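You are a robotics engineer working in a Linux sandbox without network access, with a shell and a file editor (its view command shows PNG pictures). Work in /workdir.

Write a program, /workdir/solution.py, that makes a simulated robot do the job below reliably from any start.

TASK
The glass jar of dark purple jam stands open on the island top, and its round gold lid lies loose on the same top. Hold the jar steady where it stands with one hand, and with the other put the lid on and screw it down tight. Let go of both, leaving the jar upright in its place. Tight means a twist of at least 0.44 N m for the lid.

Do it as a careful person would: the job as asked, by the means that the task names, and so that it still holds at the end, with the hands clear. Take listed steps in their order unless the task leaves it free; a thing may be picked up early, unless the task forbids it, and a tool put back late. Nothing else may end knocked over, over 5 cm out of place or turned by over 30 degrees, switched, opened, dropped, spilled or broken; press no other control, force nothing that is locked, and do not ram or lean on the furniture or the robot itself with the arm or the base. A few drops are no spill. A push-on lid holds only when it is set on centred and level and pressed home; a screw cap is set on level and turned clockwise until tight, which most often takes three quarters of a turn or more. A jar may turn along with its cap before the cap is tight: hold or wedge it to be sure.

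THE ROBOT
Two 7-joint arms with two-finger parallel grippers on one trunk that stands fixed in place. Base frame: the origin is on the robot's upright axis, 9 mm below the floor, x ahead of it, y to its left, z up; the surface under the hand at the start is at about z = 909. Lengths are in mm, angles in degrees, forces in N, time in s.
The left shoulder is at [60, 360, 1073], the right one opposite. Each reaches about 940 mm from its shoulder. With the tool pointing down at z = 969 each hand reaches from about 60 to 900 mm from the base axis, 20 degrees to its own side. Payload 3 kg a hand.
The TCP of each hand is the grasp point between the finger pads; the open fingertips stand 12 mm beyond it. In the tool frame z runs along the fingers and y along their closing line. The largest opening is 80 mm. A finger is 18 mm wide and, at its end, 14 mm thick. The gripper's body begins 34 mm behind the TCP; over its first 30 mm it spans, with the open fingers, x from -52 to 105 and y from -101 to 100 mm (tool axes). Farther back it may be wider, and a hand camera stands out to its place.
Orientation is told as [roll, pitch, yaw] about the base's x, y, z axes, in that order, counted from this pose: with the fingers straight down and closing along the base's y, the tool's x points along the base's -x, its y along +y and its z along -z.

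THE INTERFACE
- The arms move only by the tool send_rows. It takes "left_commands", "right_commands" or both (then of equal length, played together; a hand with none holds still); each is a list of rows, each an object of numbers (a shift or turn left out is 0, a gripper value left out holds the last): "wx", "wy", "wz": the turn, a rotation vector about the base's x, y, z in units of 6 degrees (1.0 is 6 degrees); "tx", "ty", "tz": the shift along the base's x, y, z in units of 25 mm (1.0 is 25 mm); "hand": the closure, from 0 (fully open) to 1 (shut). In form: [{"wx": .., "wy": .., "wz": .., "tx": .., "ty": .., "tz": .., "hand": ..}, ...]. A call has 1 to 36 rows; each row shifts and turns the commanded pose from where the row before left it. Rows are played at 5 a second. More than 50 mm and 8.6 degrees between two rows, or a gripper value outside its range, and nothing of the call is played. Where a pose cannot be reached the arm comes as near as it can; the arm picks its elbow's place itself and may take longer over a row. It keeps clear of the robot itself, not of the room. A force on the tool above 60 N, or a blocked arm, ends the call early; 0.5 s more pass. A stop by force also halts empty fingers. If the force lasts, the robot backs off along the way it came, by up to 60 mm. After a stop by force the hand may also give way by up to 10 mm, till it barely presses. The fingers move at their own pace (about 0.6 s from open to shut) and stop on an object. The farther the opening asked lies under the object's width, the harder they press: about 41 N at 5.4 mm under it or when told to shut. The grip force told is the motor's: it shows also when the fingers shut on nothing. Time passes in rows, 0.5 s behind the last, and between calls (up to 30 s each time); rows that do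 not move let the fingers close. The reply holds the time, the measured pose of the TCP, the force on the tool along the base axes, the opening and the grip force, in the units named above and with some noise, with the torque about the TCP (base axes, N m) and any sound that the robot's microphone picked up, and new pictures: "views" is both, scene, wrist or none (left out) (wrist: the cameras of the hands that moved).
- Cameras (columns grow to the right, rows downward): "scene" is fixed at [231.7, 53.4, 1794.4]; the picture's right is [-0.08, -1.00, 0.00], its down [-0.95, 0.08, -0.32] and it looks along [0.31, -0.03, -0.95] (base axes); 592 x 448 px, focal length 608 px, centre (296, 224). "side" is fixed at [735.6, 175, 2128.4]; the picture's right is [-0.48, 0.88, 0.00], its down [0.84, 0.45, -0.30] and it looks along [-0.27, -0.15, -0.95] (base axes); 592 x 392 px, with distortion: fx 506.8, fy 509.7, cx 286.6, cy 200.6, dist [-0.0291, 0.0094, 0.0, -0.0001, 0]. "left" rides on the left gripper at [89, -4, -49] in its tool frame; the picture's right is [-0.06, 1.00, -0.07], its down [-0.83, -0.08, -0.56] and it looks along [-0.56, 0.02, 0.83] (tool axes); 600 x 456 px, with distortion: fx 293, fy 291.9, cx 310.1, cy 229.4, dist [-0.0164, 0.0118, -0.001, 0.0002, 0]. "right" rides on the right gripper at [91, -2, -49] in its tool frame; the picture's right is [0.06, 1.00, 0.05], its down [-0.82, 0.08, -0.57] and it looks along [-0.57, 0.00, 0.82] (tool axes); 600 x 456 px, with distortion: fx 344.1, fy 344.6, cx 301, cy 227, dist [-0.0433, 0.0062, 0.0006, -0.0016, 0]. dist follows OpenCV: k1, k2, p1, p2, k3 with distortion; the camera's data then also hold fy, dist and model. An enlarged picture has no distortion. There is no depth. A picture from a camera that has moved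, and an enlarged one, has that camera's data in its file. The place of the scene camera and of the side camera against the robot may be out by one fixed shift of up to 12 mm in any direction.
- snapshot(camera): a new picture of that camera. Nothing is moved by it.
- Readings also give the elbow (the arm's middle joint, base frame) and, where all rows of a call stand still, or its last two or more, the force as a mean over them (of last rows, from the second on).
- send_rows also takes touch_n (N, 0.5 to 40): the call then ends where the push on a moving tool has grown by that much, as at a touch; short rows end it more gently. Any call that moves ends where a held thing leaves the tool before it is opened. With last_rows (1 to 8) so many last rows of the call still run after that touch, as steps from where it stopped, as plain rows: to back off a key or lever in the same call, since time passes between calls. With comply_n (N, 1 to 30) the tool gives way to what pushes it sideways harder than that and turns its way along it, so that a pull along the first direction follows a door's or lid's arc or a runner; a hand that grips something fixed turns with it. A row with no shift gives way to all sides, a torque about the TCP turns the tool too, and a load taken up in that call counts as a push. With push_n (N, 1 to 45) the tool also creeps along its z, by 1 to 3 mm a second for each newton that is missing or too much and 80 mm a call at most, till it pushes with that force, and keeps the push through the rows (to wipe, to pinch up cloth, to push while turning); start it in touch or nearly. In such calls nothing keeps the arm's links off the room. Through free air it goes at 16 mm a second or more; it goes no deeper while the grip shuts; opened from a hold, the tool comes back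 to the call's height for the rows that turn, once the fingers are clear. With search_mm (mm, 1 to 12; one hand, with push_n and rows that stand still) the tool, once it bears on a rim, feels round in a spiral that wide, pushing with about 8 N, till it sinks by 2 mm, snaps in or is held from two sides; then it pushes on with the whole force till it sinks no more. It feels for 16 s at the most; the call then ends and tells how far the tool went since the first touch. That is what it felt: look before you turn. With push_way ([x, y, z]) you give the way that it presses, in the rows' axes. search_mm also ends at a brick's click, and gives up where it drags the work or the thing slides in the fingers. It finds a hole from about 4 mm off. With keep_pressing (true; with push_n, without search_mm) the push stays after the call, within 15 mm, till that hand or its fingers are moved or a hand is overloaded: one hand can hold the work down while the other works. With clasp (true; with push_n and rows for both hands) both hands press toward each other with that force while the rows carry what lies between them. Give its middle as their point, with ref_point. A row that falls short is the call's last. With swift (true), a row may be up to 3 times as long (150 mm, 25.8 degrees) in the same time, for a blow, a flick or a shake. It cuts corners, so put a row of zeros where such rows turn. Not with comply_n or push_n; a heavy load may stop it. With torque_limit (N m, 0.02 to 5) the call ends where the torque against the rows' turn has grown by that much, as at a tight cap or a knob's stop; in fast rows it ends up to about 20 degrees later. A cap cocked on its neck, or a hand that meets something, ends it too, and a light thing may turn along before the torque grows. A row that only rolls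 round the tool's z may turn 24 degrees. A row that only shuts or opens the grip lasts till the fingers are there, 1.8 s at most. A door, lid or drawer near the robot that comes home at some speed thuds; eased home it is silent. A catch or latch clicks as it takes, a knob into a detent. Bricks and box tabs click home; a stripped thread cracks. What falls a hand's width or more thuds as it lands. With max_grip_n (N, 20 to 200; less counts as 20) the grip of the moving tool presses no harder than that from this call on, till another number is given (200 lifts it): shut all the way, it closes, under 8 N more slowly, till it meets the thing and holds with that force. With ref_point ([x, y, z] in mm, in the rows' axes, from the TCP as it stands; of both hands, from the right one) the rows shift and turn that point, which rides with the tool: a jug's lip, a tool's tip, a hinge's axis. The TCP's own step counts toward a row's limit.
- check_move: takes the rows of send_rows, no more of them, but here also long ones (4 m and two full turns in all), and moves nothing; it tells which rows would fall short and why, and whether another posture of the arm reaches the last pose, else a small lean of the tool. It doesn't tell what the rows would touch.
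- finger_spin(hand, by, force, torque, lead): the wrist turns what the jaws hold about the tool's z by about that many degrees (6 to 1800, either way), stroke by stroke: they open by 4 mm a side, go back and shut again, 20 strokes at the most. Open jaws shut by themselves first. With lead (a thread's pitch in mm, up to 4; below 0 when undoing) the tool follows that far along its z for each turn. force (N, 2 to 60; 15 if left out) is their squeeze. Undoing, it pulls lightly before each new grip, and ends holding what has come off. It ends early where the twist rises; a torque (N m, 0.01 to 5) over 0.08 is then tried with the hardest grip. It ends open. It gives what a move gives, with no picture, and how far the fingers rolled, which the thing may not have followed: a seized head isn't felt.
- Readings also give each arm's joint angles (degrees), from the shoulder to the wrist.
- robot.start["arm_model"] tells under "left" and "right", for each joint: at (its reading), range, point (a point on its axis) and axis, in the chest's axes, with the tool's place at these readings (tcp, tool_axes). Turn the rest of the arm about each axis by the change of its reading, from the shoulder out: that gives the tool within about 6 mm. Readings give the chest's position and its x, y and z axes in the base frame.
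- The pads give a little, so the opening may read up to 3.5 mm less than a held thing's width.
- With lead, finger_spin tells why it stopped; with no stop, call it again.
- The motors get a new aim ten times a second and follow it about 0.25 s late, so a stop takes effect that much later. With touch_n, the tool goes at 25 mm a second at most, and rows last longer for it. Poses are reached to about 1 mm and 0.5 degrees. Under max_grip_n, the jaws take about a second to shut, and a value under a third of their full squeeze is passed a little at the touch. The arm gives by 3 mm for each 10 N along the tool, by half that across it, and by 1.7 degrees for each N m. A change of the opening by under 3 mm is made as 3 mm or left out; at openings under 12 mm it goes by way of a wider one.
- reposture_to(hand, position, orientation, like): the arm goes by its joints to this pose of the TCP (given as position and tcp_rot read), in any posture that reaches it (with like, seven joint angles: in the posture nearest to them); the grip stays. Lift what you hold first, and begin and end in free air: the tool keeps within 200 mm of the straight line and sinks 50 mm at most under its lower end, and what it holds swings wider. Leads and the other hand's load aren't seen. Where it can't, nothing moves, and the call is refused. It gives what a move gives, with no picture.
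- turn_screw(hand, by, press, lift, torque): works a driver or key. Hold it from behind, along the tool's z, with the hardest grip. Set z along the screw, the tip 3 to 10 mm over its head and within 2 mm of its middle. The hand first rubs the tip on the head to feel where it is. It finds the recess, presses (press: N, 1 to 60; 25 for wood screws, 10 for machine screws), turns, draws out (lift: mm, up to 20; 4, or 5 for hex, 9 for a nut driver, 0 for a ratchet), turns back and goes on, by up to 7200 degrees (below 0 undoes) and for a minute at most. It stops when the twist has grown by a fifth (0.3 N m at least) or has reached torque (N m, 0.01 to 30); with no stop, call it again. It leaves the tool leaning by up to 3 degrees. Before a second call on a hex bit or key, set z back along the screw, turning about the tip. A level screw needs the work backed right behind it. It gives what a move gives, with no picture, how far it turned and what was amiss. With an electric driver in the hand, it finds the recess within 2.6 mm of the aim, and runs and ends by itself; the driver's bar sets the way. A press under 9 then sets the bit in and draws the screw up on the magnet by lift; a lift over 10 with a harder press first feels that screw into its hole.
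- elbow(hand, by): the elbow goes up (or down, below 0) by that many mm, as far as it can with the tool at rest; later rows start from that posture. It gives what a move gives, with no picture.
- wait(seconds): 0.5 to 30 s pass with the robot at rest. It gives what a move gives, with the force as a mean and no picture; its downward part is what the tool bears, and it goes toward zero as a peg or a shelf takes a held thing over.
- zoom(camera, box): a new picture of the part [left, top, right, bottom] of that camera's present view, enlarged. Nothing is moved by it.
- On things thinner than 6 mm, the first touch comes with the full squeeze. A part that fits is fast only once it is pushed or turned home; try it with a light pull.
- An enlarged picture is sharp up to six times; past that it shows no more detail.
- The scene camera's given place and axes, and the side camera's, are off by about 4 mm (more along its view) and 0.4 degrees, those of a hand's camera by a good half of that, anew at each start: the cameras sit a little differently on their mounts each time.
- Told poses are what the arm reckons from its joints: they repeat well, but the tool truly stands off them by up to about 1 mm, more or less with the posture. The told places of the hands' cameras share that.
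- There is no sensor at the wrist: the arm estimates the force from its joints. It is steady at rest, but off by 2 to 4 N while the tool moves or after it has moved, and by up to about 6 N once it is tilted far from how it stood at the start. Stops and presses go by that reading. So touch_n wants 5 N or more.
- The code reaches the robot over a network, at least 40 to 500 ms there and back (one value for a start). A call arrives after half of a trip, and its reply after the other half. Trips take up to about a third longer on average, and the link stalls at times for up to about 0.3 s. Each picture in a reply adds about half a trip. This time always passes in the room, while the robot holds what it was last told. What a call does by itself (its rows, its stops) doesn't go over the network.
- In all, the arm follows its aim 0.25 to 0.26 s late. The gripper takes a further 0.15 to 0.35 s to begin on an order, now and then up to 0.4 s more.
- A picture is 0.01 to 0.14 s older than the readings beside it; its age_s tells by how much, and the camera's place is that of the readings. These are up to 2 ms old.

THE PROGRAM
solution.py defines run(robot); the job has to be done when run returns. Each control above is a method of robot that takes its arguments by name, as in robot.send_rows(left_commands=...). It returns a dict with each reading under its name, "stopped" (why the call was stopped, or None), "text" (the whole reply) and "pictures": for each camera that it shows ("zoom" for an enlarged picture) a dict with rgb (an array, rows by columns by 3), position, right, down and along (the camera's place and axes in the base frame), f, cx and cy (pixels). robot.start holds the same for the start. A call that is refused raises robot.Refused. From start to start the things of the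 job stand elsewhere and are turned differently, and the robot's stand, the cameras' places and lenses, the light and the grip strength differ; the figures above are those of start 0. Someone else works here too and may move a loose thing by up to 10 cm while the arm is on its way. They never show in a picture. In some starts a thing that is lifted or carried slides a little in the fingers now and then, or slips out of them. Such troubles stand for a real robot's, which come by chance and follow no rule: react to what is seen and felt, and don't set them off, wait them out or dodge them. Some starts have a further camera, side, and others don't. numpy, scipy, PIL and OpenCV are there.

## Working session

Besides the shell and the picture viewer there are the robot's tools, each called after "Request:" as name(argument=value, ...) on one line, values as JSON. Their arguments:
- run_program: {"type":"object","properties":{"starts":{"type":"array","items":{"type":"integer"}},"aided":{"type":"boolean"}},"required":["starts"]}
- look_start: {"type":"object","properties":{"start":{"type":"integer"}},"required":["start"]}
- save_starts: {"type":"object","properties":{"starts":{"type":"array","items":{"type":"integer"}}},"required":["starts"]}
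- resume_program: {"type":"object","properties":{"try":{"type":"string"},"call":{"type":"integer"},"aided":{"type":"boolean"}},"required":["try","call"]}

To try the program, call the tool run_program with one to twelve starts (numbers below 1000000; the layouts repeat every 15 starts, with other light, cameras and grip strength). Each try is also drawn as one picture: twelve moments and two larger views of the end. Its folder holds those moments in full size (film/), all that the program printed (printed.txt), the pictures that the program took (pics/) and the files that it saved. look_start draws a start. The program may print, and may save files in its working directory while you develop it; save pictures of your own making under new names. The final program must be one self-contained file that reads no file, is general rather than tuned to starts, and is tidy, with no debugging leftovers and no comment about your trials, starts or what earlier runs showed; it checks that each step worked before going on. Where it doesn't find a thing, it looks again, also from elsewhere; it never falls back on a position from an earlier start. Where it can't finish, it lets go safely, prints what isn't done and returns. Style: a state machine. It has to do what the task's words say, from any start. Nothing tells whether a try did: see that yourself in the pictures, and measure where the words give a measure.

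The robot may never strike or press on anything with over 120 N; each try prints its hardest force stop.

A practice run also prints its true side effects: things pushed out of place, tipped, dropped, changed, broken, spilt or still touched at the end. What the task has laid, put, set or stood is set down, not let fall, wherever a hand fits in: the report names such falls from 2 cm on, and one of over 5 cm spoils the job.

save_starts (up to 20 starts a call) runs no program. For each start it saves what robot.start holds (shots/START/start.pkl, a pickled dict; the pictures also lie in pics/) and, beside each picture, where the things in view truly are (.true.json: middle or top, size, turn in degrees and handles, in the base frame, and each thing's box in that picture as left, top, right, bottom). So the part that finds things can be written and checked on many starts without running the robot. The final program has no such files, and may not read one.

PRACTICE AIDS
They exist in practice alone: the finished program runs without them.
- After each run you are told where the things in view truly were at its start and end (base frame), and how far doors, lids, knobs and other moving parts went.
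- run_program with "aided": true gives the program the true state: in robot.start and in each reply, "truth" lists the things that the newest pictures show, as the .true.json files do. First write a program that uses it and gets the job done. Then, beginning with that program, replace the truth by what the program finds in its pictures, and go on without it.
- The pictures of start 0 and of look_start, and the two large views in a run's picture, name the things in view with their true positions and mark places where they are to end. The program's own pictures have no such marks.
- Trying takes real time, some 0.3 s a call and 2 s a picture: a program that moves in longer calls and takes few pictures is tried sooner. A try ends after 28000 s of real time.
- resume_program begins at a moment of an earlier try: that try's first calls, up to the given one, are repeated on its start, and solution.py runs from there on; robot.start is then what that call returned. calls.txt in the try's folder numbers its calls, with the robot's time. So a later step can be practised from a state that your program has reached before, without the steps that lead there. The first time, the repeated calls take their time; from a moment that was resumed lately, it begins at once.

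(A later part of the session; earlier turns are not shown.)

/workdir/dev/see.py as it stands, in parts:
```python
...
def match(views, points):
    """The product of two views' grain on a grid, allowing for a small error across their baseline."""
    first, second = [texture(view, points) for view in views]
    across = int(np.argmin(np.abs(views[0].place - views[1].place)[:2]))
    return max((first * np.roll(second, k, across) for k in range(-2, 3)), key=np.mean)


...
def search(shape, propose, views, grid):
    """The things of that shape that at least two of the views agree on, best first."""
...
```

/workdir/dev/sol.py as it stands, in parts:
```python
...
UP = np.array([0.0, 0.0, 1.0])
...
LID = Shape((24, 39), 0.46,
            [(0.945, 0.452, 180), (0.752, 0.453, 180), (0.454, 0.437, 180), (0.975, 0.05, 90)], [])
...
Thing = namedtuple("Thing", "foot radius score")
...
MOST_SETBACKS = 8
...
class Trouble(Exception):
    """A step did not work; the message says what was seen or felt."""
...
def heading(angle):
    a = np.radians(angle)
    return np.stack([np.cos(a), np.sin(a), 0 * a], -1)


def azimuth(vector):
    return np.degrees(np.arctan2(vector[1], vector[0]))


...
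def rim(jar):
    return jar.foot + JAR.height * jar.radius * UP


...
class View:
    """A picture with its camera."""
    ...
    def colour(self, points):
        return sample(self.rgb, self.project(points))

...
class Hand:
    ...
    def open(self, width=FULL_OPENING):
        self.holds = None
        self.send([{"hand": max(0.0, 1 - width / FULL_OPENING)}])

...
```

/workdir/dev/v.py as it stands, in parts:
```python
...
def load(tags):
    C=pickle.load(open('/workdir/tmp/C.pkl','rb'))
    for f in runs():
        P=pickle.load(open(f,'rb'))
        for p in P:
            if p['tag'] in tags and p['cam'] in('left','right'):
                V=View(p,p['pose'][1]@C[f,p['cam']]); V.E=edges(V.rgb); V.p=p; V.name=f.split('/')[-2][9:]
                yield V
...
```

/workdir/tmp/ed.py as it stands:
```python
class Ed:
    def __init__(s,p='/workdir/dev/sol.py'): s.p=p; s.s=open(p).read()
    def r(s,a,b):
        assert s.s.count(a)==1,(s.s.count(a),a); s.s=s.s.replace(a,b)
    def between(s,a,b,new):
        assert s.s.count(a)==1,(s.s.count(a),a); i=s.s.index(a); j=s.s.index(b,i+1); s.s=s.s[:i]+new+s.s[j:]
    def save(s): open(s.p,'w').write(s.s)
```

```bash
cd /workdir && python tmp/st.py 047 | cut -c1-200; for s in 56 61; do echo == $s; grep "tighten\|screw" runs/047_start$s/log.txt | cut -c1-170 | tail -32; done; echo == 046_0; grep "tighten\|screw" runs/046_start0/log.txt | cut -c1-170 | tail -24
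```

```text
047_start45 g 31 | hold .81 .76 .78 .49 | seat .61 push push | T 0 | rel .67 .64 .99  |
       0:493,-34,61 7:492,-34,61 10:492,-33,60
       lid-jar [0.0, 0.0] lidtop-jartop 3.0 tilt 0
047_start52 g 68 | hold .89 .83 .81 .55 | seat .62 push | T 0 | rel .60 .62 .98  |
       0:754,-110,141 14:754,-109,141
       lid-jar [0.0, 0.0] lidtop-jartop 4.0 tilt 0
047_start53 g 58 | hold .89 .86 .78 .58 | seat .54 push | T 0 | rel .61 .63 .98  |
       0:700,-50,148 7:701,-50,148 10:700,-50,147 11:701,-50,147
       lid-jar [0.0, 0.0] lidtop-jartop 4.0 tilt 0
047_start54 g 65 | hold .83 .81 .84 .58 | seat .57 push | T 0 | rel .69 .67 .96  |
       0:542,160,100 10:542,161,97
       lid-jar [0.0, 0.0] lidtop-jartop 4.0 tilt 0
047_start55 g 50 | hold .89 .86 .91 .41 | seat .60 push | T 0 | rel .68 .73 .99  |
       0:586,1,-84 10:585,1,-85
       lid-jar [0.0, 0.0] lidtop-jartop 3.0 tilt 0
047_start56 g 42 | hold .80 .81 .86 .52 | seat .61 push | T 0 | rel .72 .62 .85  |
       0:522,-380,39 7:521,-379,39 9:522,-379,39 10:522,-378,39 11:522,-378,39
       lid-jar [0.0, 0.0] lidtop-jartop 3.0 tilt 0
047_start57 g 47 | hold .88 .87 .89 .50 | seat .59 push | T 0 | rel .70 .68 .99  |
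       0:718,-61,-12 7:717,-61,-12 10:716,-61,-13
       lid-jar [0.0, 0.0] lidtop-jartop 4.0 tilt 0
047_start58 g 61 | hold .87 .84 .86 .67 | seat .62 push search[-1.2, 2.2, -3.0] push | T 0 | rel .76 .71 .96  |
       0:649,-149,95 10:648,-148,95
       lid-jar [0.0, 0.0] lidtop-jartop 3.0 tilt 0
047_start59 g 63 | hold .86 .83 .85 .40 | seat .60 push | T 0 | rel .62 .55 .99  |
       0:546,-68,27 10:546,-67,25
       lid-jar [0.0, 0.0] lidtop-jartop 3.0 tilt 0
047_start60 g 41 | hold .84 .73 .75 .60 | seat .62 push | T 0 | rel .66 .52 .99  |
       0:493,-34,61 7:493,-34,62 8:494,-34,62 10:493,-34,61
       lid-jar [0.0, 0.0] lidtop-jartop 3.0 tilt 0
047_start61 g 36 | hold .89 .79 .81 .52 | seat .65 push | T 0 | rel .69 .65 .81  |
       0:588,-295,-60 7:587,-294,-60 8:586,-295,-60 9:587,-294,-60 10:587,-294,-61
       lid-jar [0.0, 0.0] lidtop-jartop 3.0 tilt 0
047_start62 g 52 | hold .91 .85 .88 .61 | seat .58 push | T 0 | rel .74 .71 .90  |
       0:755,-102,-129 10:755,-102,-130
       lid-jar [0.0, 0.0] lidtop-jartop 4.0 tilt 0
== 56
  84.1 screw.regrip.grasp R [521.2 -378.9 961.7] [0.1 -0.3 107.1] F[2 1 -1] Mz 0.04 -0.2 w53.7 42
  87.6 screw.turn_lid R [522.1 -379.1 960.8] [0.0 -0.2 23.0] F[-1 0 5] Mz -0.04 -0.15 w53.7 41
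  89.3 screw.regrip.open R [522.1 -379.2 960.8] [0.0 -0.1 23.0] F[1 1 -2] Mz -0.03 -0.16 w67.7 0
  92.4 screw.regrip.go R [520.7 -379.1 958.2] [0.1 -0.2 106.9] F[1 -0 -1] Mz 0.04 -0.17 w67.7 0
  93.6 screw.regrip.go R [521.1 -378.5 961.2] [-0.2 0.2 106.9] F[0 -2 -0] Mz 0.03 -0.19 w67.7 0
  95.2 screw.regrip.grasp R [521.1 -378.6 961.1] [-0.1 0.2 106.9] F[1 -2 0] Mz 0.02 -0.14 w54.1 42
  98.8 screw.turn_lid R [522.3 -378.8 960.3] [-0.2 0.1 23.1] F[1 -1 5] Mz 0.1 -0.16 w54.1 42
 100.3 screw.regrip.open R [522.5 -379.0 960.3] [-0.2 0.0 23.1] F[0 1 0] Mz 0.09 -0.11 w68.0 0
 103.4 screw.regrip.go R [520.3 -378.5 957.3] [0.3 0.1 107.1] F[1 -2 -1] Mz 0.0 -0.17 w68.0 0
 104.5 screw.regrip.go R [521.2 -379.2 960.4] [0.3 0.1 107.0] F[1 -1 1] Mz -0.16 -0.14 w68.0 0
 106.4 screw.regrip.grasp R [521.1 -379.1 960.1] [0.1 -0.1 107.0] F[2 0 0] Mz 0.02 -0.19 w54.4 42
 109.9 screw.turn_lid R [521.5 -379.1 959.4] [0.1 -0.1 22.8] F[-0 -2 7] Mz 0.1 -0.28 w54.4 42
 111.6 screw.regrip.open R [521.5 -379.4 959.4] [0.1 0.0 22.8] F[-0 -1 0] Mz 0.06 -0.19 w67.7 0
 114.7 screw.regrip.go R [520.6 -377.8 955.6] [-0.2 0.1 107.0] F[2 -0 0] Mz -0.01 -0.19 w67.7 0
 115.8 screw.regrip.go R [521.8 -378.9 959.2] [-0.2 0.1 106.9] F[2 -1 -1] Mz -0.03 -0.19 w67.7 0
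 117.7 screw.regrip.grasp R [521.3 -379.0 959.0] [0.1 -0.2 106.9] F[1 1 -1] Mz 0.04 -0.22 w54.1 42
 120.3 screw.turn_lid R [520.5 -377.3 958.7] [0.4 -0.2 87.3] F[-1 -3 -1] Mz -0.08 -0.26 w54.4 42 stopped in row 10 (right hand): the torque grew by the amount asked; t
 121.8 tighten.regrip.open R [520.6 -377.2 958.8] [0.4 -0.2 87.3] F[-0 -2 -1] Mz -0.06 -0.25 w67.3 0
 123.1 tighten.regrip.go R [520.7 -378.7 958.6] [0.2 0.0 97.1] F[0 -1 -0] Mz -0.02 -0.26 w67.3 0
 124.9 tighten.regrip.grasp R [520.6 -378.7 958.6] [0.2 0.0 97.1] F[1 -0 0] Mz -0.02 -0.26 w53.7 42
 126.6 tighten.turn_lid R [520.2 -378.3 958.7] [0.3 -0.1 96.2] F[-1 2 1] Mz 0.19 -0.51 w53.7 42
 128.4 tighten.turn_lid R [520.1 -377.6 958.8] [0.4 -0.1 95.2] F[-4 4 0] Mz 0.53 -0.8 w53.7 42
 130.1 tighten.turn_lid R [519.6 -377.1 958.7] [0.3 0.1 93.9] F[-4 4 3] Mz 0.75 -0.9 w53.7 42
 131.9 tighten.turn_lid R [519.6 -377.1 958.8] [0.5 -0.1 92.7] F[-7 6 3] Mz 0.8 -0.96 w53.7 42
 133.6 tighten.turn_lid R [519.7 -377.6 958.9] [0.3 0.0 91.4] F[-4 4 2] Mz 0.65 -0.86 w53.7 42
 135.3 tighten.turn_lid R [519.3 -377.9 958.9] [0.4 0.0 89.7] F[-8 3 2] Mz 0.85 -1.01 w54.1 42
 137.0 tighten.turn_lid R [519.6 -378.1 959.0] [0.4 -0.2 88.1] F[-6 1 2] Mz 0.87 -1.04 w54.1 42
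 138.7 tighten.turn_lid R [519.8 -378.3 959.0] [0.2 -0.1 86.8] F[-6 0 2] Mz 0.88 -1.01 w54.1 42
 140.4 tighten.turn_lid R [519.4 -378.9 958.9] [0.3 0.0 85.0] F[-5 -0 1] Mz 0.83 -0.97 w54.4 42
 142.2 tighten.turn_lid R [519.0 -379.0 958.8] [0.2 -0.1 83.7] F[-4 -2 2] Mz 0.9 -0.99 w54.4 42
 143.9 tighten.turn_lid R [519.3 -378.9 958.8] [0.2 0.2 82.2] F[-5 -2 0] Mz 0.76 -0.91 w54.4 42
 145.6 tighten.turn_lid R [519.4 -379.1 958.8] [0.3 0.1 80.6] F[-4 -1 1] Mz 0.77 -0.83 w54.4 42
== 61
  71.7 screw.regrip.open R [586.4 -294.3 989.2] [0.0 -0.1 129.0] F[1 0 4] Mz -0.19 0.69 w70.0 0
  73.3 screw.regrip.grasp R [586.4 -294.3 989.1] [0.0 -0.1 129.0] F[1 1 4] Mz -0.19 0.72 w57.0 36
  76.7 screw.turn_lid R [586.8 -294.6 988.2] [0.0 0.1 45.1] F[3 1 5] Mz -0.2 0.67 w57.0 36
  77.8 screw.regrip.open R [586.7 -294.3 987.1] [0.0 0.1 45.1] F[2 2 3] Mz -0.15 0.63 w70.0 0
  80.8 screw.regrip.go R [585.6 -294.4 988.1] [-0.2 0.0 128.9] F[0 3 2] Mz -0.29 0.68 w70.0 0
  81.7 screw.regrip.go R [586.8 -294.5 987.9] [-0.2 0.0 128.8] F[0 3 0] Mz -0.18 0.69 w70.0 0
  83.2 screw.regrip.grasp R [586.7 -294.6 988.0] [-0.2 0.0 128.8] F[-0 2 1] Mz -0.1 0.74 w57.2 36
  86.6 screw.turn_lid R [586.8 -294.5 987.1] [-0.2 0.0 44.7] F[-2 4 6] Mz 0.09 0.72 w57.2 36
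  88.1 screw.regrip.open R [586.7 -294.7 987.1] [-0.1 0.0 44.7] F[0 3 2] Mz 0.13 0.69 w70.2 0
  91.1 screw.regrip.go R [586.9 -295.2 984.2] [-0.1 0.0 129.0] F[2 2 1] Mz -0.19 0.69 w70.2 0
  92.1 screw.regrip.go R [586.4 -293.9 987.5] [-0.1 0.0 128.9] F[0 2 1] Mz -0.23 0.67 w70.2 0
  94.1 screw.regrip.grasp R [586.2 -294.1 987.4] [0.0 0.0 128.9] F[-0 2 1] Mz -0.22 0.68 w56.5 36
  97.5 screw.turn_lid R [587.3 -293.9 986.7] [-0.1 0.0 45.3] F[-2 2 7] Mz -0.12 0.62 w56.5 36
  99.5 screw.regrip.open R [587.1 -293.9 986.6] [0.0 0.0 45.3] F[0 3 1] Mz -0.13 0.61 w70.6 0
 102.4 screw.regrip.go R [586.0 -295.5 983.7] [0.0 0.0 128.8] F[0 3 1] Mz -0.27 0.64 w70.6 0
 103.4 screw.regrip.go R [586.6 -294.0 986.6] [0.0 0.1 128.7] F[2 2 1] Mz -0.09 0.63 w70.6 0
 105.0 screw.regrip.grasp R [586.4 -294.1 986.4] [0.0 0.1 129.1] F[1 2 0] Mz -0.09 0.62 w56.5 36
 107.6 screw.turn_lid R [586.3 -293.7 986.2] [0.0 0.1 109.3] F[0 1 1] Mz -0.08 0.71 w56.3 35 stopped in row 10 (right hand): the torque grew by the amount asked; t
 108.5 tighten.regrip.open R [586.3 -293.7 986.2] [0.0 0.1 109.3] F[1 2 0] Mz -0.08 0.75 w70.4 0
 109.7 tighten.regrip.go R [586.4 -294.8 986.4] [0.0 0.1 118.9] F[2 2 1] Mz -0.25 0.74 w70.4 0
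 111.3 tighten.regrip.grasp R [586.5 -294.6 985.6] [0.0 0.1 118.8] F[2 2 1] Mz -0.22 0.72 w57.2 36
 112.9 tighten.turn_lid R [586.4 -294.5 985.6] [0.0 0.2 118.0] F[1 2 1] Mz 0.1 0.55 w57.2 36
 114.5 tighten.turn_lid R [586.2 -294.3 985.6] [0.0 0.1 117.3] F[0 2 1] Mz 0.5 0.28 w57.2 36
 116.0 tighten.turn_lid R [586.4 -294.4 985.6] [0.1 0.1 115.8] F[-0 3 -1] Mz 0.48 -0.07 w57.2 36
 117.6 tighten.turn_lid R [586.3 -294.5 985.6] [0.2 0.1 114.7] F[-0 1 1] Mz 0.43 -0.06 w57.2 36
 119.1 tighten.turn_lid R [586.1 -294.4 985.6] [0.2 0.1 112.7] F[1 2 -1] Mz 0.47 0.05 w57.0 35
 120.7 tighten.turn_lid R [586.1 -294.4 985.6] [0.2 0.1 111.2] F[1 4 0] Mz 0.58 0.13 w56.8 34
 122.2 tighten.turn_lid R [586.0 -294.1 985.6] [0.2 0.0 109.5] F[1 3 2] Mz 0.45 0.02 w56.8 33
 123.8 tighten.turn_lid R [586.2 -294.0 985.6] [0.2 0.0 108.7] F[-0 1 2] Mz 0.79 -0.2 w56.5 34
== 046_0
 123.2 screw.regrip.go L [495.4 -36.1 1021.4] [0.1 0.0 -37.7] F[-1 -1 -2] Mz -0.15 0.0 w75.8 0
 124.2 screw.regrip.go L [494.1 -36.3 1021.4] [0.1 0.0 -37.7] F[-0 0 -1] Mz -0.14 -0.01 w75.8 0
 125.8 screw.regrip.grasp L [493.9 -35.8 1021.2] [0.1 0.1 -37.8] F[-1 1 0] Mz -0.04 0.08 w62.9 41
 129.2 screw.turn_lid L [493.9 -35.9 1020.2] [0.2 0.0 -121.6] F[-2 1 8] Mz 0.19 0.09 w62.9 41
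 130.7 screw.regrip.open L [493.8 -35.7 1020.2] [0.1 0.0 -121.6] F[0 -1 0] Mz 0.22 0.13 w75.8 0
 133.6 screw.regrip.go L [495.6 -35.4 1016.8] [-0.4 0.1 -37.8] F[0 0 0] Mz -0.04 0.1 w75.8 0
 134.6 screw.regrip.go L [494.0 -36.3 1020.1] [0.3 0.0 -37.9] F[0 -2 -2] Mz -0.19 0.08 w75.8 0
 136.1 screw.regrip.grasp L [494.4 -35.9 1020.1] [0.3 0.0 -37.9] F[0 -2 -1] Mz -0.1 -0.1 w62.2 41
 138.8 screw.turn_lid L [494.5 -35.9 1019.9] [0.2 0.0 -60.7] F[-1 1 -2] Mz -0.08 -0.25 w62.2 41 stopped in row 11 (left hand): the torque grew by the amount asked; th
 140.0 tighten.regrip.open L [494.6 -35.8 1020.0] [0.2 0.0 -60.7] F[-1 -0 -2] Mz -0.09 -0.21 w76.2 0
 141.2 tighten.regrip.go L [494.6 -36.3 1019.8] [0.2 0.0 -47.6] F[-0 -0 -1] Mz 0.02 -0.21 w76.2 0
 142.7 tighten.regrip.grasp L [495.1 -36.0 1019.9] [0.2 0.0 -47.6] F[-1 0 -1] Mz 0.07 -0.09 w62.7 41
 144.3 tighten.turn_lid L [495.3 -36.6 1019.9] [0.2 0.0 -48.9] F[0 2 1] Mz 0.02 -0.17 w62.7 41
 145.9 tighten.turn_lid L [495.3 -36.3 1019.8] [0.2 0.0 -50.2] F[1 -1 -0] Mz 0.31 -0.5 w62.7 41
 147.5 tighten.turn_lid L [495.5 -36.2 1019.8] [0.3 0.0 -50.9] F[0 -0 -1] Mz 0.59 -0.59 w62.9 41
 149.0 tighten.turn_lid L [495.5 -36.3 1019.8] [0.4 -0.1 -52.2] F[1 2 -0] Mz 0.88 -0.69 w62.9 41
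 150.6 tighten.turn_lid L [495.2 -36.2 1019.9] [0.2 -0.2 -53.8] F[0 2 0] Mz 0.61 -0.6 w62.7 40
 152.2 tighten.turn_lid L [495.3 -36.1 1019.9] [0.1 -0.2 -55.3] F[0 -0 -1] Mz 0.82 -0.54 w62.6 40
 153.8 tighten.turn_lid L [495.3 -36.1 1019.8] [0.1 -0.3 -57.1] F[0 -1 0] Mz 0.66 -0.41 w62.4 39
 155.5 tighten.turn_lid L [495.3 -36.1 1019.8] [0.0 -0.3 -58.6] F[-1 -1 -0] Mz 0.36 -0.42 w62.2 38
 157.0 tighten.turn_lid L [495.2 -36.1 1019.7] [0.0 -0.3 -60.4] F[-1 -1 -0] Mz 0.19 -0.26 w62.1 38
 158.6 tighten.turn_lid L [495.5 -35.8 1019.5] [0.0 -0.3 -61.4] F[-1 -1 -0] Mz 0.56 -0.62 w62.1 38
 160.2 tighten.turn_lid L [495.5 -36.3 1019.5] [0.0 -0.3 -62.9] F[0 -1 -2] Mz 0.59 -0.53 w62.1 38
 161.8 tighten.turn_lid L [495.5 -36.0 1019.5] [0.0 -0.3 -64.1] F[0 -1 -1] Mz 0.77 -0.85 w62.1 37
```

```bash
cd /workdir && grep -n "pic\|turn_over.grasp\|pick_up.grasp" runs/046_start4/log.txt | grep -B1 "grasp" | cut -c1-150; sed -n 141,190p runs/046_start4/log.txt | grep -v "survey.go\|park" | cut -c1-160; python -m pyflakes dev/sol.py 2>&1 | head
```

```text
19:  27.7 take_lid.pick_up.go R [695.0 58.6 870.3] [0.1 0.0 53.4] F[-0 0 0] Mz -0.02 0.1 w80.0 0
20:  29.7 take_lid.pick_up.grasp R [694.9 58.6 870.4] [-0.3 -0.1 53.3] F[-1 -1 -0] Mz -0.02 0.11 w57.7 28
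--
84: 120.3 shift_lid.pick_up.go L [660.6 -109.8 873.0] [0.2 -18.0 -78.3] F[-0 0 -0] Mz 0.19 -0.06 w80.0 0
85: 122.3 shift_lid.pick_up.grasp L [660.5 -109.8 873.1] [0.2 -18.0 -78.2] F[-1 -1 -0] Mz 0.18 -0.06 w58.4 34
--
113: 177.9 take_lid.pick_up.go R [728.5 34.1 870.2] [0.0 -0.2 50.4] F[2 0 1] Mz -0.04 -0.12 w80.0 0
114: 180.1 take_lid.pick_up.grasp R [728.8 34.4 870.6] [-0.1 0.1 50.3] F[1 -0 0] Mz -0.05 -0.09 w57.7 28
--
116: 183.4 take_lid.pick_up.rise_to.go R [728.5 35.0 997.0] [-0.1 0.1 50.3] F[-1 0 1] Mz 0.05 -0.08 w57.7 27
127: 196.4 turn_over.grasp L [599.4 -6.1 1086.0] [18.3 90.0 108.3] F[-2 1 -2] Mz 0.67 0.0 w58.4 28
--
180: 278.4 shift_lid.pick_up.go R [697.8 -118.8 872.7] [0.0 45.1 80.7] F[0 1 2] Mz -0.07 0.01 w79.8 0
181: 280.2 shift_lid.pick_up.grasp R [697.8 -118.8 872.7] [0.0 45.1 80.7] F[0 1 2] Mz -0.07 0.01 w58.0 34
--
209: 332.5 take_lid.pick_up.go R [577.3 39.4 870.3] [-0.1 -0.1 57.7] F[0 1 -0] Mz 0.03 0.2 w79.6 0
210: 334.9 take_lid.pick_up.grasp R [577.3 39.3 870.2] [-0.1 -0.1 57.7] F[0 1 -0] Mz 0.02 0.19 w57.5 33
--
212: 338.2 take_lid.pick_up.rise_to.go R [577.3 39.5 994.9] [-0.1 0.0 57.7] F[1 2 0] Mz 0.0 0.23 w57.5 33
221: 350.1 turn_over.grasp L [599.5 -6.4 1085.6] [95.0 90.0 -175.0] F[-2 0 -2] Mz 0.66 0.0 w58.4 33
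--
254: 399.6 take_lid.pick_up.go R [576.6 226.1 870.4] [0.0 -0.1 68.5] F[-0 1 1] Mz -0.02 -0.01 w79.6 0
255: 401.4 take_lid.pick_up.grasp R [576.7 226.1 870.5] [0.0 -0.1 68.5] F[-0 1 1] Mz -0.03 0.0 w58.4 33
--
257: 404.7 take_lid.pick_up.rise_to.go R [576.7 226.0 995.0] [0.0 -0.1 68.4] F[0 0 -0] Mz -0.01 -0.01 w58.4 32
266: 416.6 turn_over.grasp L [600.2 -6.6 1084.6] [115.7 90.0 -154.5] F[-1 0 -3] Mz 0.35 -0.02 w58.2 28
--
300: 468.4 take_lid.pick_up.go R [546.0 78.1 870.9] [-0.3 0.2 62.1] F[1 2 2] Mz 0.09 0.01 w80.0 0
301: 470.4 take_lid.pick_up.grasp R [546.1 78.5 870.9] [0.1 0.3 62.1] F[1 1 0] Mz 0.04 0.01 w58.4 27
--
335: 523.4 take_lid.pick_up.go R [708.5 44.5 870.5] [-0.1 0.0 52.0] F[1 2 1] Mz 0.0 0.06 w79.6 0
336: 525.2 take_lid.pick_up.grasp R [708.3 44.5 870.4] [-0.1 0.0 52.0] F[0 2 1] Mz 0.0 0.04 w58.4 33
       found JAR [676.6 -190.8 859.5] r34.2 s0.78
       found LID None
       pic 23 left jar[676 -191 907] tilt0 yaw-158
       pic 24 right jar[676 -191 907] tilt0 yaw-158
       found LID [697.8 -122.4 852.1] r32.4 s0.69
 229.9 recover.withdraw.open L [470.2 200.4 1329.6] [0.0 0.2 0.1] F[2 -1 0] Mz 0.11 0.08 w80.0 0
 230.8 recover.withdraw.open R [469.4 -100.8 1329.9] [0.0 0.1 0.1] F[2 -0 -1] Mz 0.09 0.11 w79.8 0
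       pic 25 left jar[676 -191 907] tilt0 yaw-158
       pic 26 right jar[676 -191 907] tilt0 yaw-158
       found JAR [674.4 -189.3 864.1] r33.7 s0.77
       found LID [697.3 -124.8 855.0] r30.5 s0.69
 244.2 recover.withdraw.open L [470.2 123.8 1329.9] [-0.3 -0.1 -0.2] F[1 1 1] Mz 0.01 -0.06 w80.0 0
 245.1 recover.withdraw.open R [470.2 -176.1 1331.3] [0.0 0.0 0.1] F[1 0 1] Mz -0.06 0.01 w79.8 0
       pic 27 left jar[676 -191 907] tilt0 yaw-158
       pic 28 right jar[676 -191 907] tilt0 yaw-158
       found JAR [674.0 -189.4 864.5] r33.7 s0.77
       found LID [690.5 -124.2 863.2] r31.1 s0.72
 264.0 shift_lid.pick_up.come_over.go R [690.6 -125.3 1002.7] [-0.3 45.1 80.0] F[2 2 2] Mz -0.06 0.05 w79.8 0
       pic 29 right jar[676 -191 907] tilt0 yaw-158 lid[697 -123 864] tilt180 yaw-155
       fit shift_lid.pick_up LID n1 [697.8 -123.1 863.2] r28.8 s0.62
 269.3 shift_lid.pick_up.go_guarded.feel R [697.0 -122.4 919.9] [-0.4 45.1 79.9] F[1 1 1] Mz -0.14 0.05 w79.8 0
       pic 30 right jar[676 -191 907] tilt0 yaw-158 lid[697 -123 864] tilt180 yaw-155
       fit shift_lid.pick_up LID n2 [697.8 -122.8 865.8] r29.0 s0.57
       fit shift_lid.pick_up EDGE n1 [697.6 -122.2 865.8] r28.8 s1.00
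       fit shift_lid.pick_up EDGE n1 [697.5 -123.8 865.8] r28.1 s0.92
 271.5 shift_lid.pick_up.go R [698.6 -118.8 904.4] [-0.4 45.1 80.4] F[0 2 1] Mz -0.04 0.01 w79.8 0
 277.2 shift_lid.pick_up.feel R [698.8 -118.6 871.7] [0.0 45.1 80.7] F[0 1 2] Mz 0.0 0.01 w79.8 0 stopped in row 24 (right hand): the force on the tool changed 
       fit shift_lid.pick_up LID n2 [697.5 -122.8 856.1] r29.8 s0.58
 278.4 shift_lid.pick_up.go R [697.8 -118.8 872.7] [0.0 45.1 80.7] F[0 1 2] Mz -0.07 0.01 w79.8 0
 280.2 shift_lid.pick_up.grasp R [697.8 -118.8 872.7] [0.0 45.1 80.7] F[0 1 2] Mz -0.07 0.01 w58.0 34
 281.7 shift_lid.pick_up.rise_to.go R [697.9 -118.2 892.9] [0.0 45.1 80.7] F[1 1 1] Mz -0.15 0.01 w58.0 33
 284.0 shift_lid.pick_up.rise_to.go R [698.1 -118.5 996.0] [0.0 45.0 80.2] F[1 0 0] Mz -0.11 -0.01 w57.5 27
 287.0 shift_lid.lay_down.come_over.go R [573.7 41.7 994.8] [0.0 44.9 80.7] F[1 1 1] Mz -0.16 0.0 w57.5 27
 292.9 shift_lid.lay_down.go_guarded.feel R [578.5 44.8 893.2] [0.0 44.9 80.7] F[0 0 -1] Mz -0.02 0.02 w57.5 28
 296.6 shift_lid.lay_down.feel R [578.7 44.7 874.1] [0.0 44.9 80.7] F[0 2 2] Mz -0.08 0.01 w57.5 28 stopped in row 16 (right hand): the force on the tool change
 297.9 shift_lid.lay_down.open R [578.7 44.6 874.0] [0.0 44.9 80.7] F[0 2 2] Mz -0.07 -0.01 w79.6 0
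 299.4 shift_lid.lay_down.rise_to.go R [579.1 44.6 894.0] [0.0 44.9 80.7] F[1 1 0] Mz -0.27 0.01 w79.6 0
 301.2 shift_lid.lay_down.rise_to.go R [574.9 41.6 995.0] [0.0 44.9 80.7] F[0 -0 0] Mz -0.14 -0.03 w79.6 0
python3.13: No module named pyflakes
```

```bash
cd /workdir && grep  "pic .*lid\|turn_over.grasp\|pick_up.grasp\|left the tool" runs/046_start4/log.txt | sed 's/jar\[[^]]*\] tilt0 yaw-15.//' | cut -c1-90; python - <<'E'
import ast,re,collections
src=open('/workdir/dev/sol.py').read(); t=ast.parse(src)
names=collections.Counter(re.findall(r'[A-Za-z_][A-Za-z_0-9]*',re.sub(r'""".*?"""|#.*?\n','',src,flags=re.S)))
print([n for n,c in names.items() if c==1 and any(isinstance(x,(ast.FunctionDef,ast.ClassDef)) and x.name==n or isinstance(x,ast.Name) and isinstance(x.ctx,ast.Store) and x.id==n or isinstance(x,ast.Attribute) and isinstance(x.ctx,ast.Store) and x.attr==n or isinstance(x,ast.arg) and x.arg==n or isinstance(x,ast.alias) and x.name==n for x in ast.walk(t))])
E
grep -l "left the tool" runs/02[56]_*/log.txt runs/047*/log.txt | while read f; do echo $f $(grep "left the tool" $f | awk '{print $1,$2}'); done
```

```text
       pic 2 right  lid[695 58 864] tilt0 yaw-49
       pic 3 right  lid[695 58 864] tilt0 yaw-49
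  29.7 take_lid.pick_up.grasp R [694.9 58.6 870.4] [-0.3 -0.1 53.3] F[-1 -1 -0] Mz -0.02 0
       pic 4 left  lid[554 -238 986] tilt1 yaw-9
       pic 5 left  lid[554 -238 986] tilt1 yaw-9
       pic 6 left  lid[554 -238 986] tilt1 yaw-9
       pic 7 left  lid[554 -238 986] tilt1 yaw-9
       pic 8 right  lid[676 -191 983] tilt1 yaw-54
       pic 9 right  lid[677 -192 983] tilt1 yaw36
       pic 10 right  lid[666 -147 886] tilt83 yaw11
       pic 11 right  lid[666 -147 886] tilt83 yaw11
       pic 12 left  lid[662 -132 886] tilt117 yaw-22
       pic 15 left  lid[661 -111 864] tilt180 yaw-43
       pic 16 left  lid[661 -111 864] tilt180 yaw-43
 122.3 shift_lid.pick_up.grasp L [660.5 -109.8 873.1] [0.2 -18.0 -78.2] F[-1 -1 -0] Mz 0.1
       pic 19 right  lid[728 35 864] tilt180 yaw-51
       pic 20 right  lid[728 35 864] tilt180 yaw-51
 180.1 take_lid.pick_up.grasp R [728.8 34.4 870.6] [-0.1 0.1 50.3] F[1 -0 0] Mz -0.05 -0.0
 196.4 turn_over.grasp L [599.4 -6.1 1086.0] [18.3 90.0 108.3] F[-2 1 -2] Mz 0.67 0.0 w58.
 209.7 turn_over.withdraw.lay_down.come_over.go L [676.8 91.9 1031.5] [-21.8 32.0 22.0] F[
       pic 29 right  lid[697 -123 864] tilt180 yaw-155
       pic 30 right  lid[697 -123 864] tilt180 yaw-155
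 280.2 shift_lid.pick_up.grasp R [697.8 -118.8 872.7] [0.0 45.1 80.7] F[0 1 2] Mz -0.07 0.
 334.9 take_lid.pick_up.grasp R [577.3 39.3 870.2] [-0.1 -0.1 57.7] F[0 1 -0] Mz 0.02 0.19
 350.1 turn_over.grasp L [599.5 -6.4 1085.6] [95.0 90.0 -175.0] F[-2 0 -2] Mz 0.66 0.0 w58
 355.1 turn_over.withdraw.face_hands.go L [599.5 134.5 1085.6] [9.5 90.0 99.7] F[-2 0 -2] 
 355.1 turn_over.withdraw.face_hands.go R [599.8 -19.6 1085.0] [90.0 0.1 -0.1] F[-1 0 -1] 
       pic 39 right  lid[577 226 864] tilt180 yaw163
       pic 40 right  lid[577 226 864] tilt180 yaw163
 401.4 take_lid.pick_up.grasp R [576.7 226.1 870.5] [0.0 -0.1 68.5] F[-0 1 1] Mz -0.03 0.0
 416.6 turn_over.grasp L [600.2 -6.6 1084.6] [115.7 90.0 -154.5] F[-1 0 -3] Mz 0.35 -0.02 
 429.4 turn_over.withdraw.lay_down.come_over.go L [585.1 202.2 1037.9] [-26.1 39.9 25.5] F
       pic 45 right  lid[546 79 864] tilt180 yaw103
       pic 46 right  lid[546 79 864] tilt180 yaw103
 470.4 take_lid.pick_up.grasp R [546.1 78.5 870.9] [0.1 0.3 62.1] F[1 1 0] Mz 0.04 0.01 w5
 477.5 turn_over.face_hands.go L [566.6 223.5 1113.0] [-40.5 76.8 40.0] F[-1 0 -2] Mz 0.58
 477.5 turn_over.face_hands.go R [593.2 -7.0 1072.9] [78.6 -5.8 7.1] F[-0 1 -1] Mz 0.01 0.
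       pic 51 right  lid[708 44 864] tilt0 yaw168
       pic 52 right  lid[708 44 864] tilt0 yaw168
 525.2 take_lid.pick_up.grasp R [708.3 44.5 870.4] [-0.1 0.0 52.0] F[0 2 1] Mz 0.0 0.04 w5
       pic 53 left  lid[811 -191 990] tilt0 yaw-136
       pic 54 left  lid[811 -191 990] tilt0 yaw-136
       pic 55 left  lid[811 -191 990] tilt0 yaw-136
       pic 56 left  lid[811 -191 990] tilt0 yaw-136
       pic 57 right  lid[676 -191 986] tilt0 yaw-180
       pic 58 right  lid[678 -191 986] tilt0 yaw-83
       pic 59 left  lid[676 -191 953] tilt0 yaw7
       pic 60 left  lid[676 -191 953] tilt0 yaw7
       pic 61 right  lid[676 -191 953] tilt0 yaw7
['numpy', 'survey', 'shift_lid', 'take_lid', 'turn_over', 'hold_jar', 'seat_lid', 'screw', 'tighten', 'release', 'leave', 'recover', 'lift_off', 'give_up']
runs/025_start26/log.txt 38.0 hold_jar.stand_by.go
runs/025_start31/log.txt 36.5 hold_jar.stand_by.go
runs/025_start41/log.txt 35.0 hold_jar.stand_by.go
runs/026_start45/log.txt 38.9 hold_jar.stand_by.go
runs/026_start53/log.txt 232.5 lift_off 399.8 lift_off 581.4 lift_off 675.9 lift_off
```

```bash
cd /workdir && for f in runs/0[0-4]*/log.txt; do if grep -q "left the tool" $f; then echo $f $(grep "left the tool" $f | awk '{print $1,$2}' | uniq); fi; done | cut -c1-220; for f in runs/04[12]_*/log.txt; do echo -n "$(basename $(dirname $f)):$(grep -c 'turn_over.grasp' $f) "; done
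```

```text
runs/015_start24/log.txt 31.3 take_lid.pick_up.rise_to.go.call
runs/015_start26/log.txt 35.9 take_lid.pick_up.rise_to.go.call 85.5 hold_jar.stand_by.go.call
runs/015_start29/log.txt 29.1 take_lid.pick_up.rise_to.go.call
runs/025_start26/log.txt 38.0 hold_jar.stand_by.go
runs/025_start31/log.txt 36.5 hold_jar.stand_by.go
runs/025_start41/log.txt 35.0 hold_jar.stand_by.go
runs/026_start45/log.txt 38.9 hold_jar.stand_by.go
runs/026_start53/log.txt 232.5 lift_off 399.8 lift_off 581.4 lift_off 675.9 lift_off
runs/042_start13/log.txt 179.1 turn_over.withdraw.lay_down.go_guarded.feel
runs/042_start4/log.txt 37.1 SETUP.take_lid.pick_up.rise_to.go 79.6 SETUP.take_lid.pick_up.rise_to.go 151.8 SETUP.turn_over.withdraw.lay_down.come_over.go
runs/042_start5/log.txt 133.3 take_lid.pick_up.rise_to.go
runs/042_start6/log.txt 59.5 SETUP.turn_over.withdraw.lay_down.come_over.go 207.6 SETUP.turn_over.withdraw.lay_down.go_guarded.feel
runs/042_start8/log.txt 59.6 SETUP.turn_over.withdraw.lay_down.come_over.go
runs/043_start4/log.txt 32.8 take_lid.pick_up.rise_to.go
runs/043_start6/log.txt 30.9 take_lid.pick_up.rise_to.go
runs/046_start4/log.txt 209.7 turn_over.withdraw.lay_down.come_over.go 355.1 turn_over.withdraw.face_hands.go 429.4 turn_over.withdraw.lay_down.come_over.go 477.5 turn_over.face_hands.go
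041_start0:2 041_start1:2 042_start10:2 042_start11:2 042_start12:2 042_start13:2 042_start2:2 042_start3:2 042_start4:2 042_start5:2 042_start6:2 042_start7:2 042_start8:2 042_start9:2 
```

```bash
cd /workdir && cat > tmp/hs.py <<'E'
import sys,glob,pickle,re,numpy as np
sys.path.insert(0,'dev'); from sol import *
out=[]
for d in sorted(glob.glob('runs/0[1-4]*')):
    try: Q=pickle.load(open(d+'/Q.pkl','rb')); L=open(d+'/log.txt').read().split('\n')
    except Exception: continue
    last=None;prev=''
    for l in L:
        m=re.match(r' +pic (\d+)',l)
        if m: last=int(m.group(1))
        m=re.search(r'fit \S*pick_up LID n2 \[(.*?)\] r(\S+)',l)
        if m and ' pic ' in prev:
            q=Q[last]
            if 'lid' not in q['truth']: prev=l; continue
            v=View(q,q['pose'][1]@q['shift']); lid=Thing(np.array(m.group(1).split(),float),float(m.group(2)),0)
            away = heading(azimuth(lid.foot - v.place) + np.arange(-60, 61, 5))
            fan = np.linspace(0.45, 0.8, 8)[:, None, None] * away
            far, near = [np.nanmedian(v.colour(lid.foot + lid.radius * (side * fan + LID.height * UP))[..., 2]) for side in (1, -0.8)]
            out.append((far/near,q['truth']['lid']['tilt'],d[5:],last,far,near))
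        prev=l
up=sorted(o for o in out if o[1]<90); dn=sorted(o for o in out if o[1]>90)
print(len(up),[(round(float(o[0]),2),o[2],o[3],int(o[4])) for o in up[:8]],np.percentile([o[0] for o in up],[25,50,75]).round(2)); print(len(dn),[(round(float(o[0]),2),o[2]) for o in dn[-6:]],np.percentile([o[0] for o in dn],[25,50,75]).round(2))
E
python tmp/hs.py
```

```text
113 [(0.26, '046_start1', 21, 5), (0.97, '041_start0', 11, 23), (0.99, '042_start10', 13, 31), (0.99, '042_start12', 17, 51), (1.02, '047_start52', 7, 34), (1.03, '042_start7', 15, 36), (1.03, '042_start7', 7, 43), (1.03, '015_start23', 3, 47)] [1.1  1.18 1.36]
7 [(0.29, '046_start4'), (0.32, '046_start4'), (0.33, '042_start12'), (0.35, '046_start4'), (0.53, '046_start4'), (0.8, '026_start45')] [0.31 0.33 0.44]
```

```bash
cd /workdir && python - <<'E'
import pickle,numpy as np,re
from PIL import Image
ims=[]
Q=pickle.load(open('runs/046_start1/Q.pkl','rb')); ims+= [Q[20],Q[21]]
Q=pickle.load(open('runs/026_start45/Q.pkl','rb')); I=[i for i,q in enumerate(Q) if 'pick_up' in q['tag'] and q['truth'].get('lid',{}).get('tilt',0)>90]; print(I); ims+=[Q[i] for i in I[:2]]
for q in ims: print(q['tag'],q['truth']['lid']['centre'],q['truth']['lid']['tilt'],q['pose'][0],q['pose'][1][:,2].round(2))
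a=[q['rgb'] for q in ims]
Image.fromarray(np.vstack([np.hstack(a[:2]),np.hstack(a[2:])])).save('tmp/hs.png')
E
grep -n "pick_up\|found" runs/046_start1/log.txt | cut -c1-110 | grep "fit\|found\|grasp"; grep -n "pick_up\|found" runs/026_start45/log.txt | cut -c1-110 | grep "fit\|found\|grasp" | head -20
```

```text
[56, 76, 77]
take_lid.pick_up.look [836.0, -642.0, 935.0] 0 [ 545.8 -566.7 1029.5] [-0.  0. -1.]
take_lid.pick_up.look [906.0, -731.0, 953.0] 0 [ 545.7 -566.4  938.3] [-0.  0. -1.]
take_lid.pick_up.look [655.0, 38.0, 917.0] 180 [ 648.1   31.6 1062.7] [ 0. -0. -1.]
shift_lid.pick_up.look [655.0, 38.0, 917.0] 180 [ 881.2   71.7 1047.3] [ 0.7   0.13 -0.71]
5:       found JAR [583.9 -293.0 892.1] r33.6 s0.80
6:       found LID None
11:       found LID [578.3 167.7 884.0] r29.4 s0.79
15:       fit take_lid.pick_up LID n1 [576.2 167.4 884.0] r29.1 s0.87
18:       fit take_lid.pick_up LID n2 [576.2 167.8 883.3] r29.1 s0.92
19:       fit take_lid.pick_up EDGE n1 [576.3 167.7 883.3] r29.4 s0.97
20:       fit take_lid.pick_up EDGE n1 [576.6 168.6 883.3] r28.7 s0.99
23:       fit take_lid.pick_up LID n2 [576.2 167.8 883.2] r29.1 s0.92
25:  34.3 take_lid.pick_up.grasp R [575.9 167.7 897.6] [0.0 -0.1 65.5] F[-2 0 1] Mz -0.02 0.13 w57.0 30
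72:       found JAR [584.6 -293.7 890.6] r33.8 s0.88
73:       found LID None
78:       found LID None
83:       found LID [546.1 -565.8 882.3] r29.6 s0.78
87:       fit take_lid.pick_up LID n1 [546.8 -567.1 882.3] r28.9 s0.64
90:       fit take_lid.pick_up LID n2 [545.1 -566.8 884.2] r29.1 s0.56
91:       fit take_lid.pick_up EDGE n1 [545.0 -566.9 884.2] r29.3 s1.00
92:       fit take_lid.pick_up EDGE n1 [545.2 -566.9 884.2] r29.1 s0.97
95:       fit take_lid.pick_up LID n2 [545.1 -566.8 884.1] r29.1 s0.56
98: 140.2 take_lid.pick_up.grasp R [545.1 -566.8 898.8] [0.0 0.1 -3.0] F[-0 -0 3] Mz 0.0 0.09 w56.2 29
130:       found JAR [584.8 -293.8 889.7] r33.8 s0.86
131:       found LID [704.4 -77.2 888.1] r28.7 s0.82
135:       fit take_lid.pick_up LID n1 [706.2 -77.2 888.1] r28.7 s0.79
138:       fit take_lid.pick_up LID n2 [708.3 -75.6 882.7] r29.3 s0.88
139:       fit take_lid.pick_up EDGE n1 [708.1 -75.5 882.7] r29.5 s0.98
140:       fit take_lid.pick_up EDGE n1 [708.5 -75.5 882.7] r29.2 s0.99
143:       fit take_lid.pick_up LID n2 [707.9 -76.0 883.6] r29.1 s0.88
145: 221.6 take_lid.pick_up.grasp R [707.6 -76.3 897.9] [-0.1 0.3 43.7] F[-1 0 0] Mz -0.01 0.1 w57.0 30
5:       found JAR [493.7 -34.8 908.8] r38.2 s0.77
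6:       found LID [643.3 129.4 905.7] r31.4 s0.83
10:       fit take_lid.pick_up LID n1 [644.2 131.1 905.7] r32.6 s0.89
13:       fit take_lid.pick_up LID n2 [643.4 129.9 908.9] r32.1 s0.92
14:       fit take_lid.pick_up LID n1 [643.5 129.8 908.9] r32.1 s0.89
15:       fit take_lid.pick_up LID n1 [643.4 129.9 908.9] r32.1 s0.95
18:       fit take_lid.pick_up LID n2 [643.4 129.9 908.9] r32.1 s0.92
20:  31.9 take_lid.pick_up.grasp R [643.2 130.3 922.8] [-0.2 0.1 59.9] F[1 0 1] Mz 0.08 0.22 w62.9 30
31:       found JAR [493.4 -34.6 909.2] r38.1 s0.78
32:       found LID None
37:       found LID None
42:       found LID [492.9 -33.8 1002.4] r30.8 s0.73
89:       found JAR [494.3 -35.5 909.8] r38.1 s0.81
90:       found LID None
95:       found LID [490.3 -35.4 1013.6] r30.1 s0.70
141:       found JAR [496.7 -28.7 908.9] r38.3 s0.79
142:       found LID None
147:       found LID [495.7 -29.6 1004.3] r30.6 s0.71
198:       found JAR [494.9 -32.5 910.1] r38.1 s0.83
199:       found LID None
```

View /workdir/tmp/hs.png

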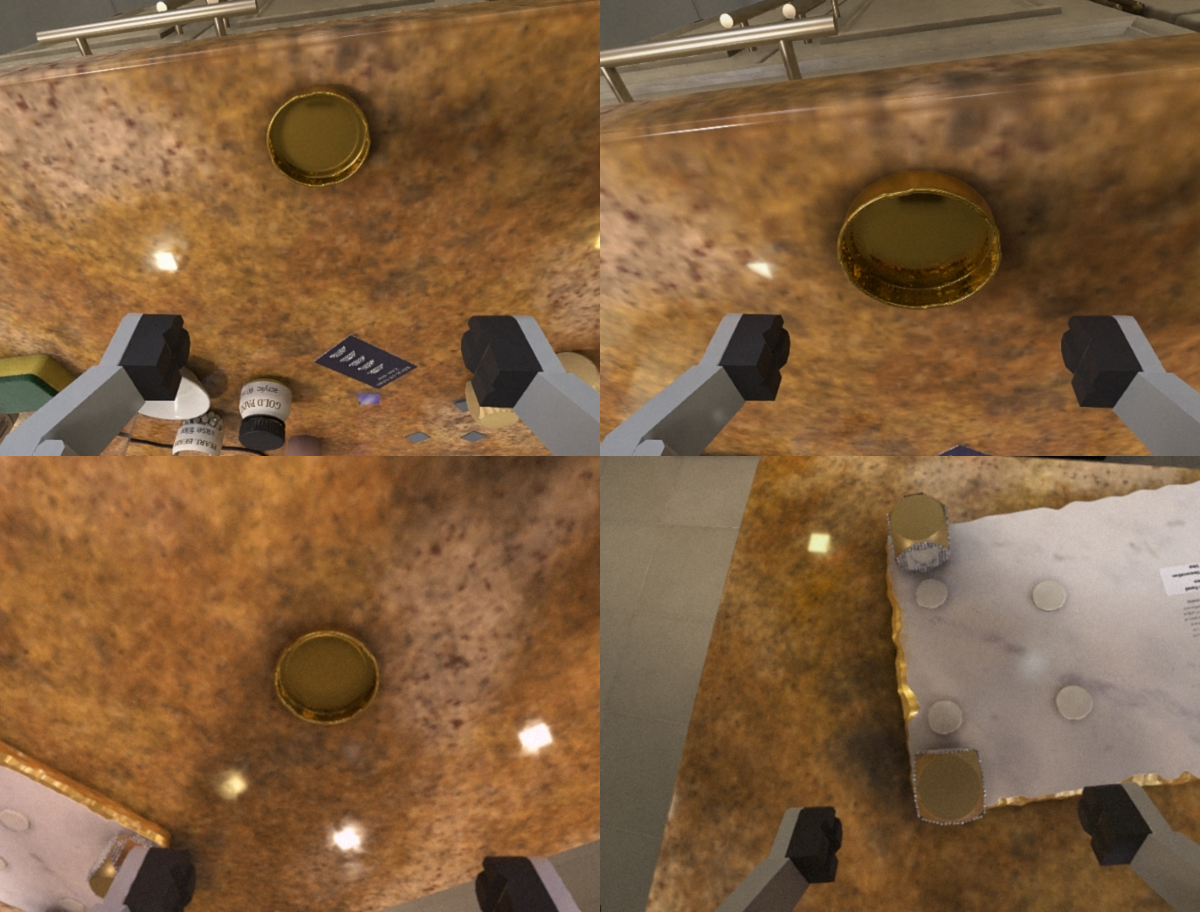

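```bash
cd /workdir && PYTHONPATH=tmp python - <<'E'
from ed import Ed
e=Ed()
e.r('''        self.misses = []                    # places where a close look did not show the lid
''','''        self.misses = []                    # places where a close look did not show the lid
        self.laid_down = 0                  # how often it has been laid on the top again
''')
e.r('''        on_jar = np.linalg.norm(self.lid.foot - rim(self.jar)) < self.jar.radius
''','''        if self.laid_down > MOST_SETBACKS:
            raise Trouble("the lid has been moved again and again and still does not lie ready")
        on_jar = np.linalg.norm(self.lid.foot - rim(self.jar)) < self.jar.radius
''')
e.r('''            raise Trouble("the lid did not meet the top")
        hand.open()
''','''            raise Trouble("the lid did not meet the top")
        self.laid_down += 1
        hand.open()
''')
e.save()
E
cp dev/sol.py solution.py && python -c "import solution" && awk 'length>110' solution.py
```

```text
(no output)
```

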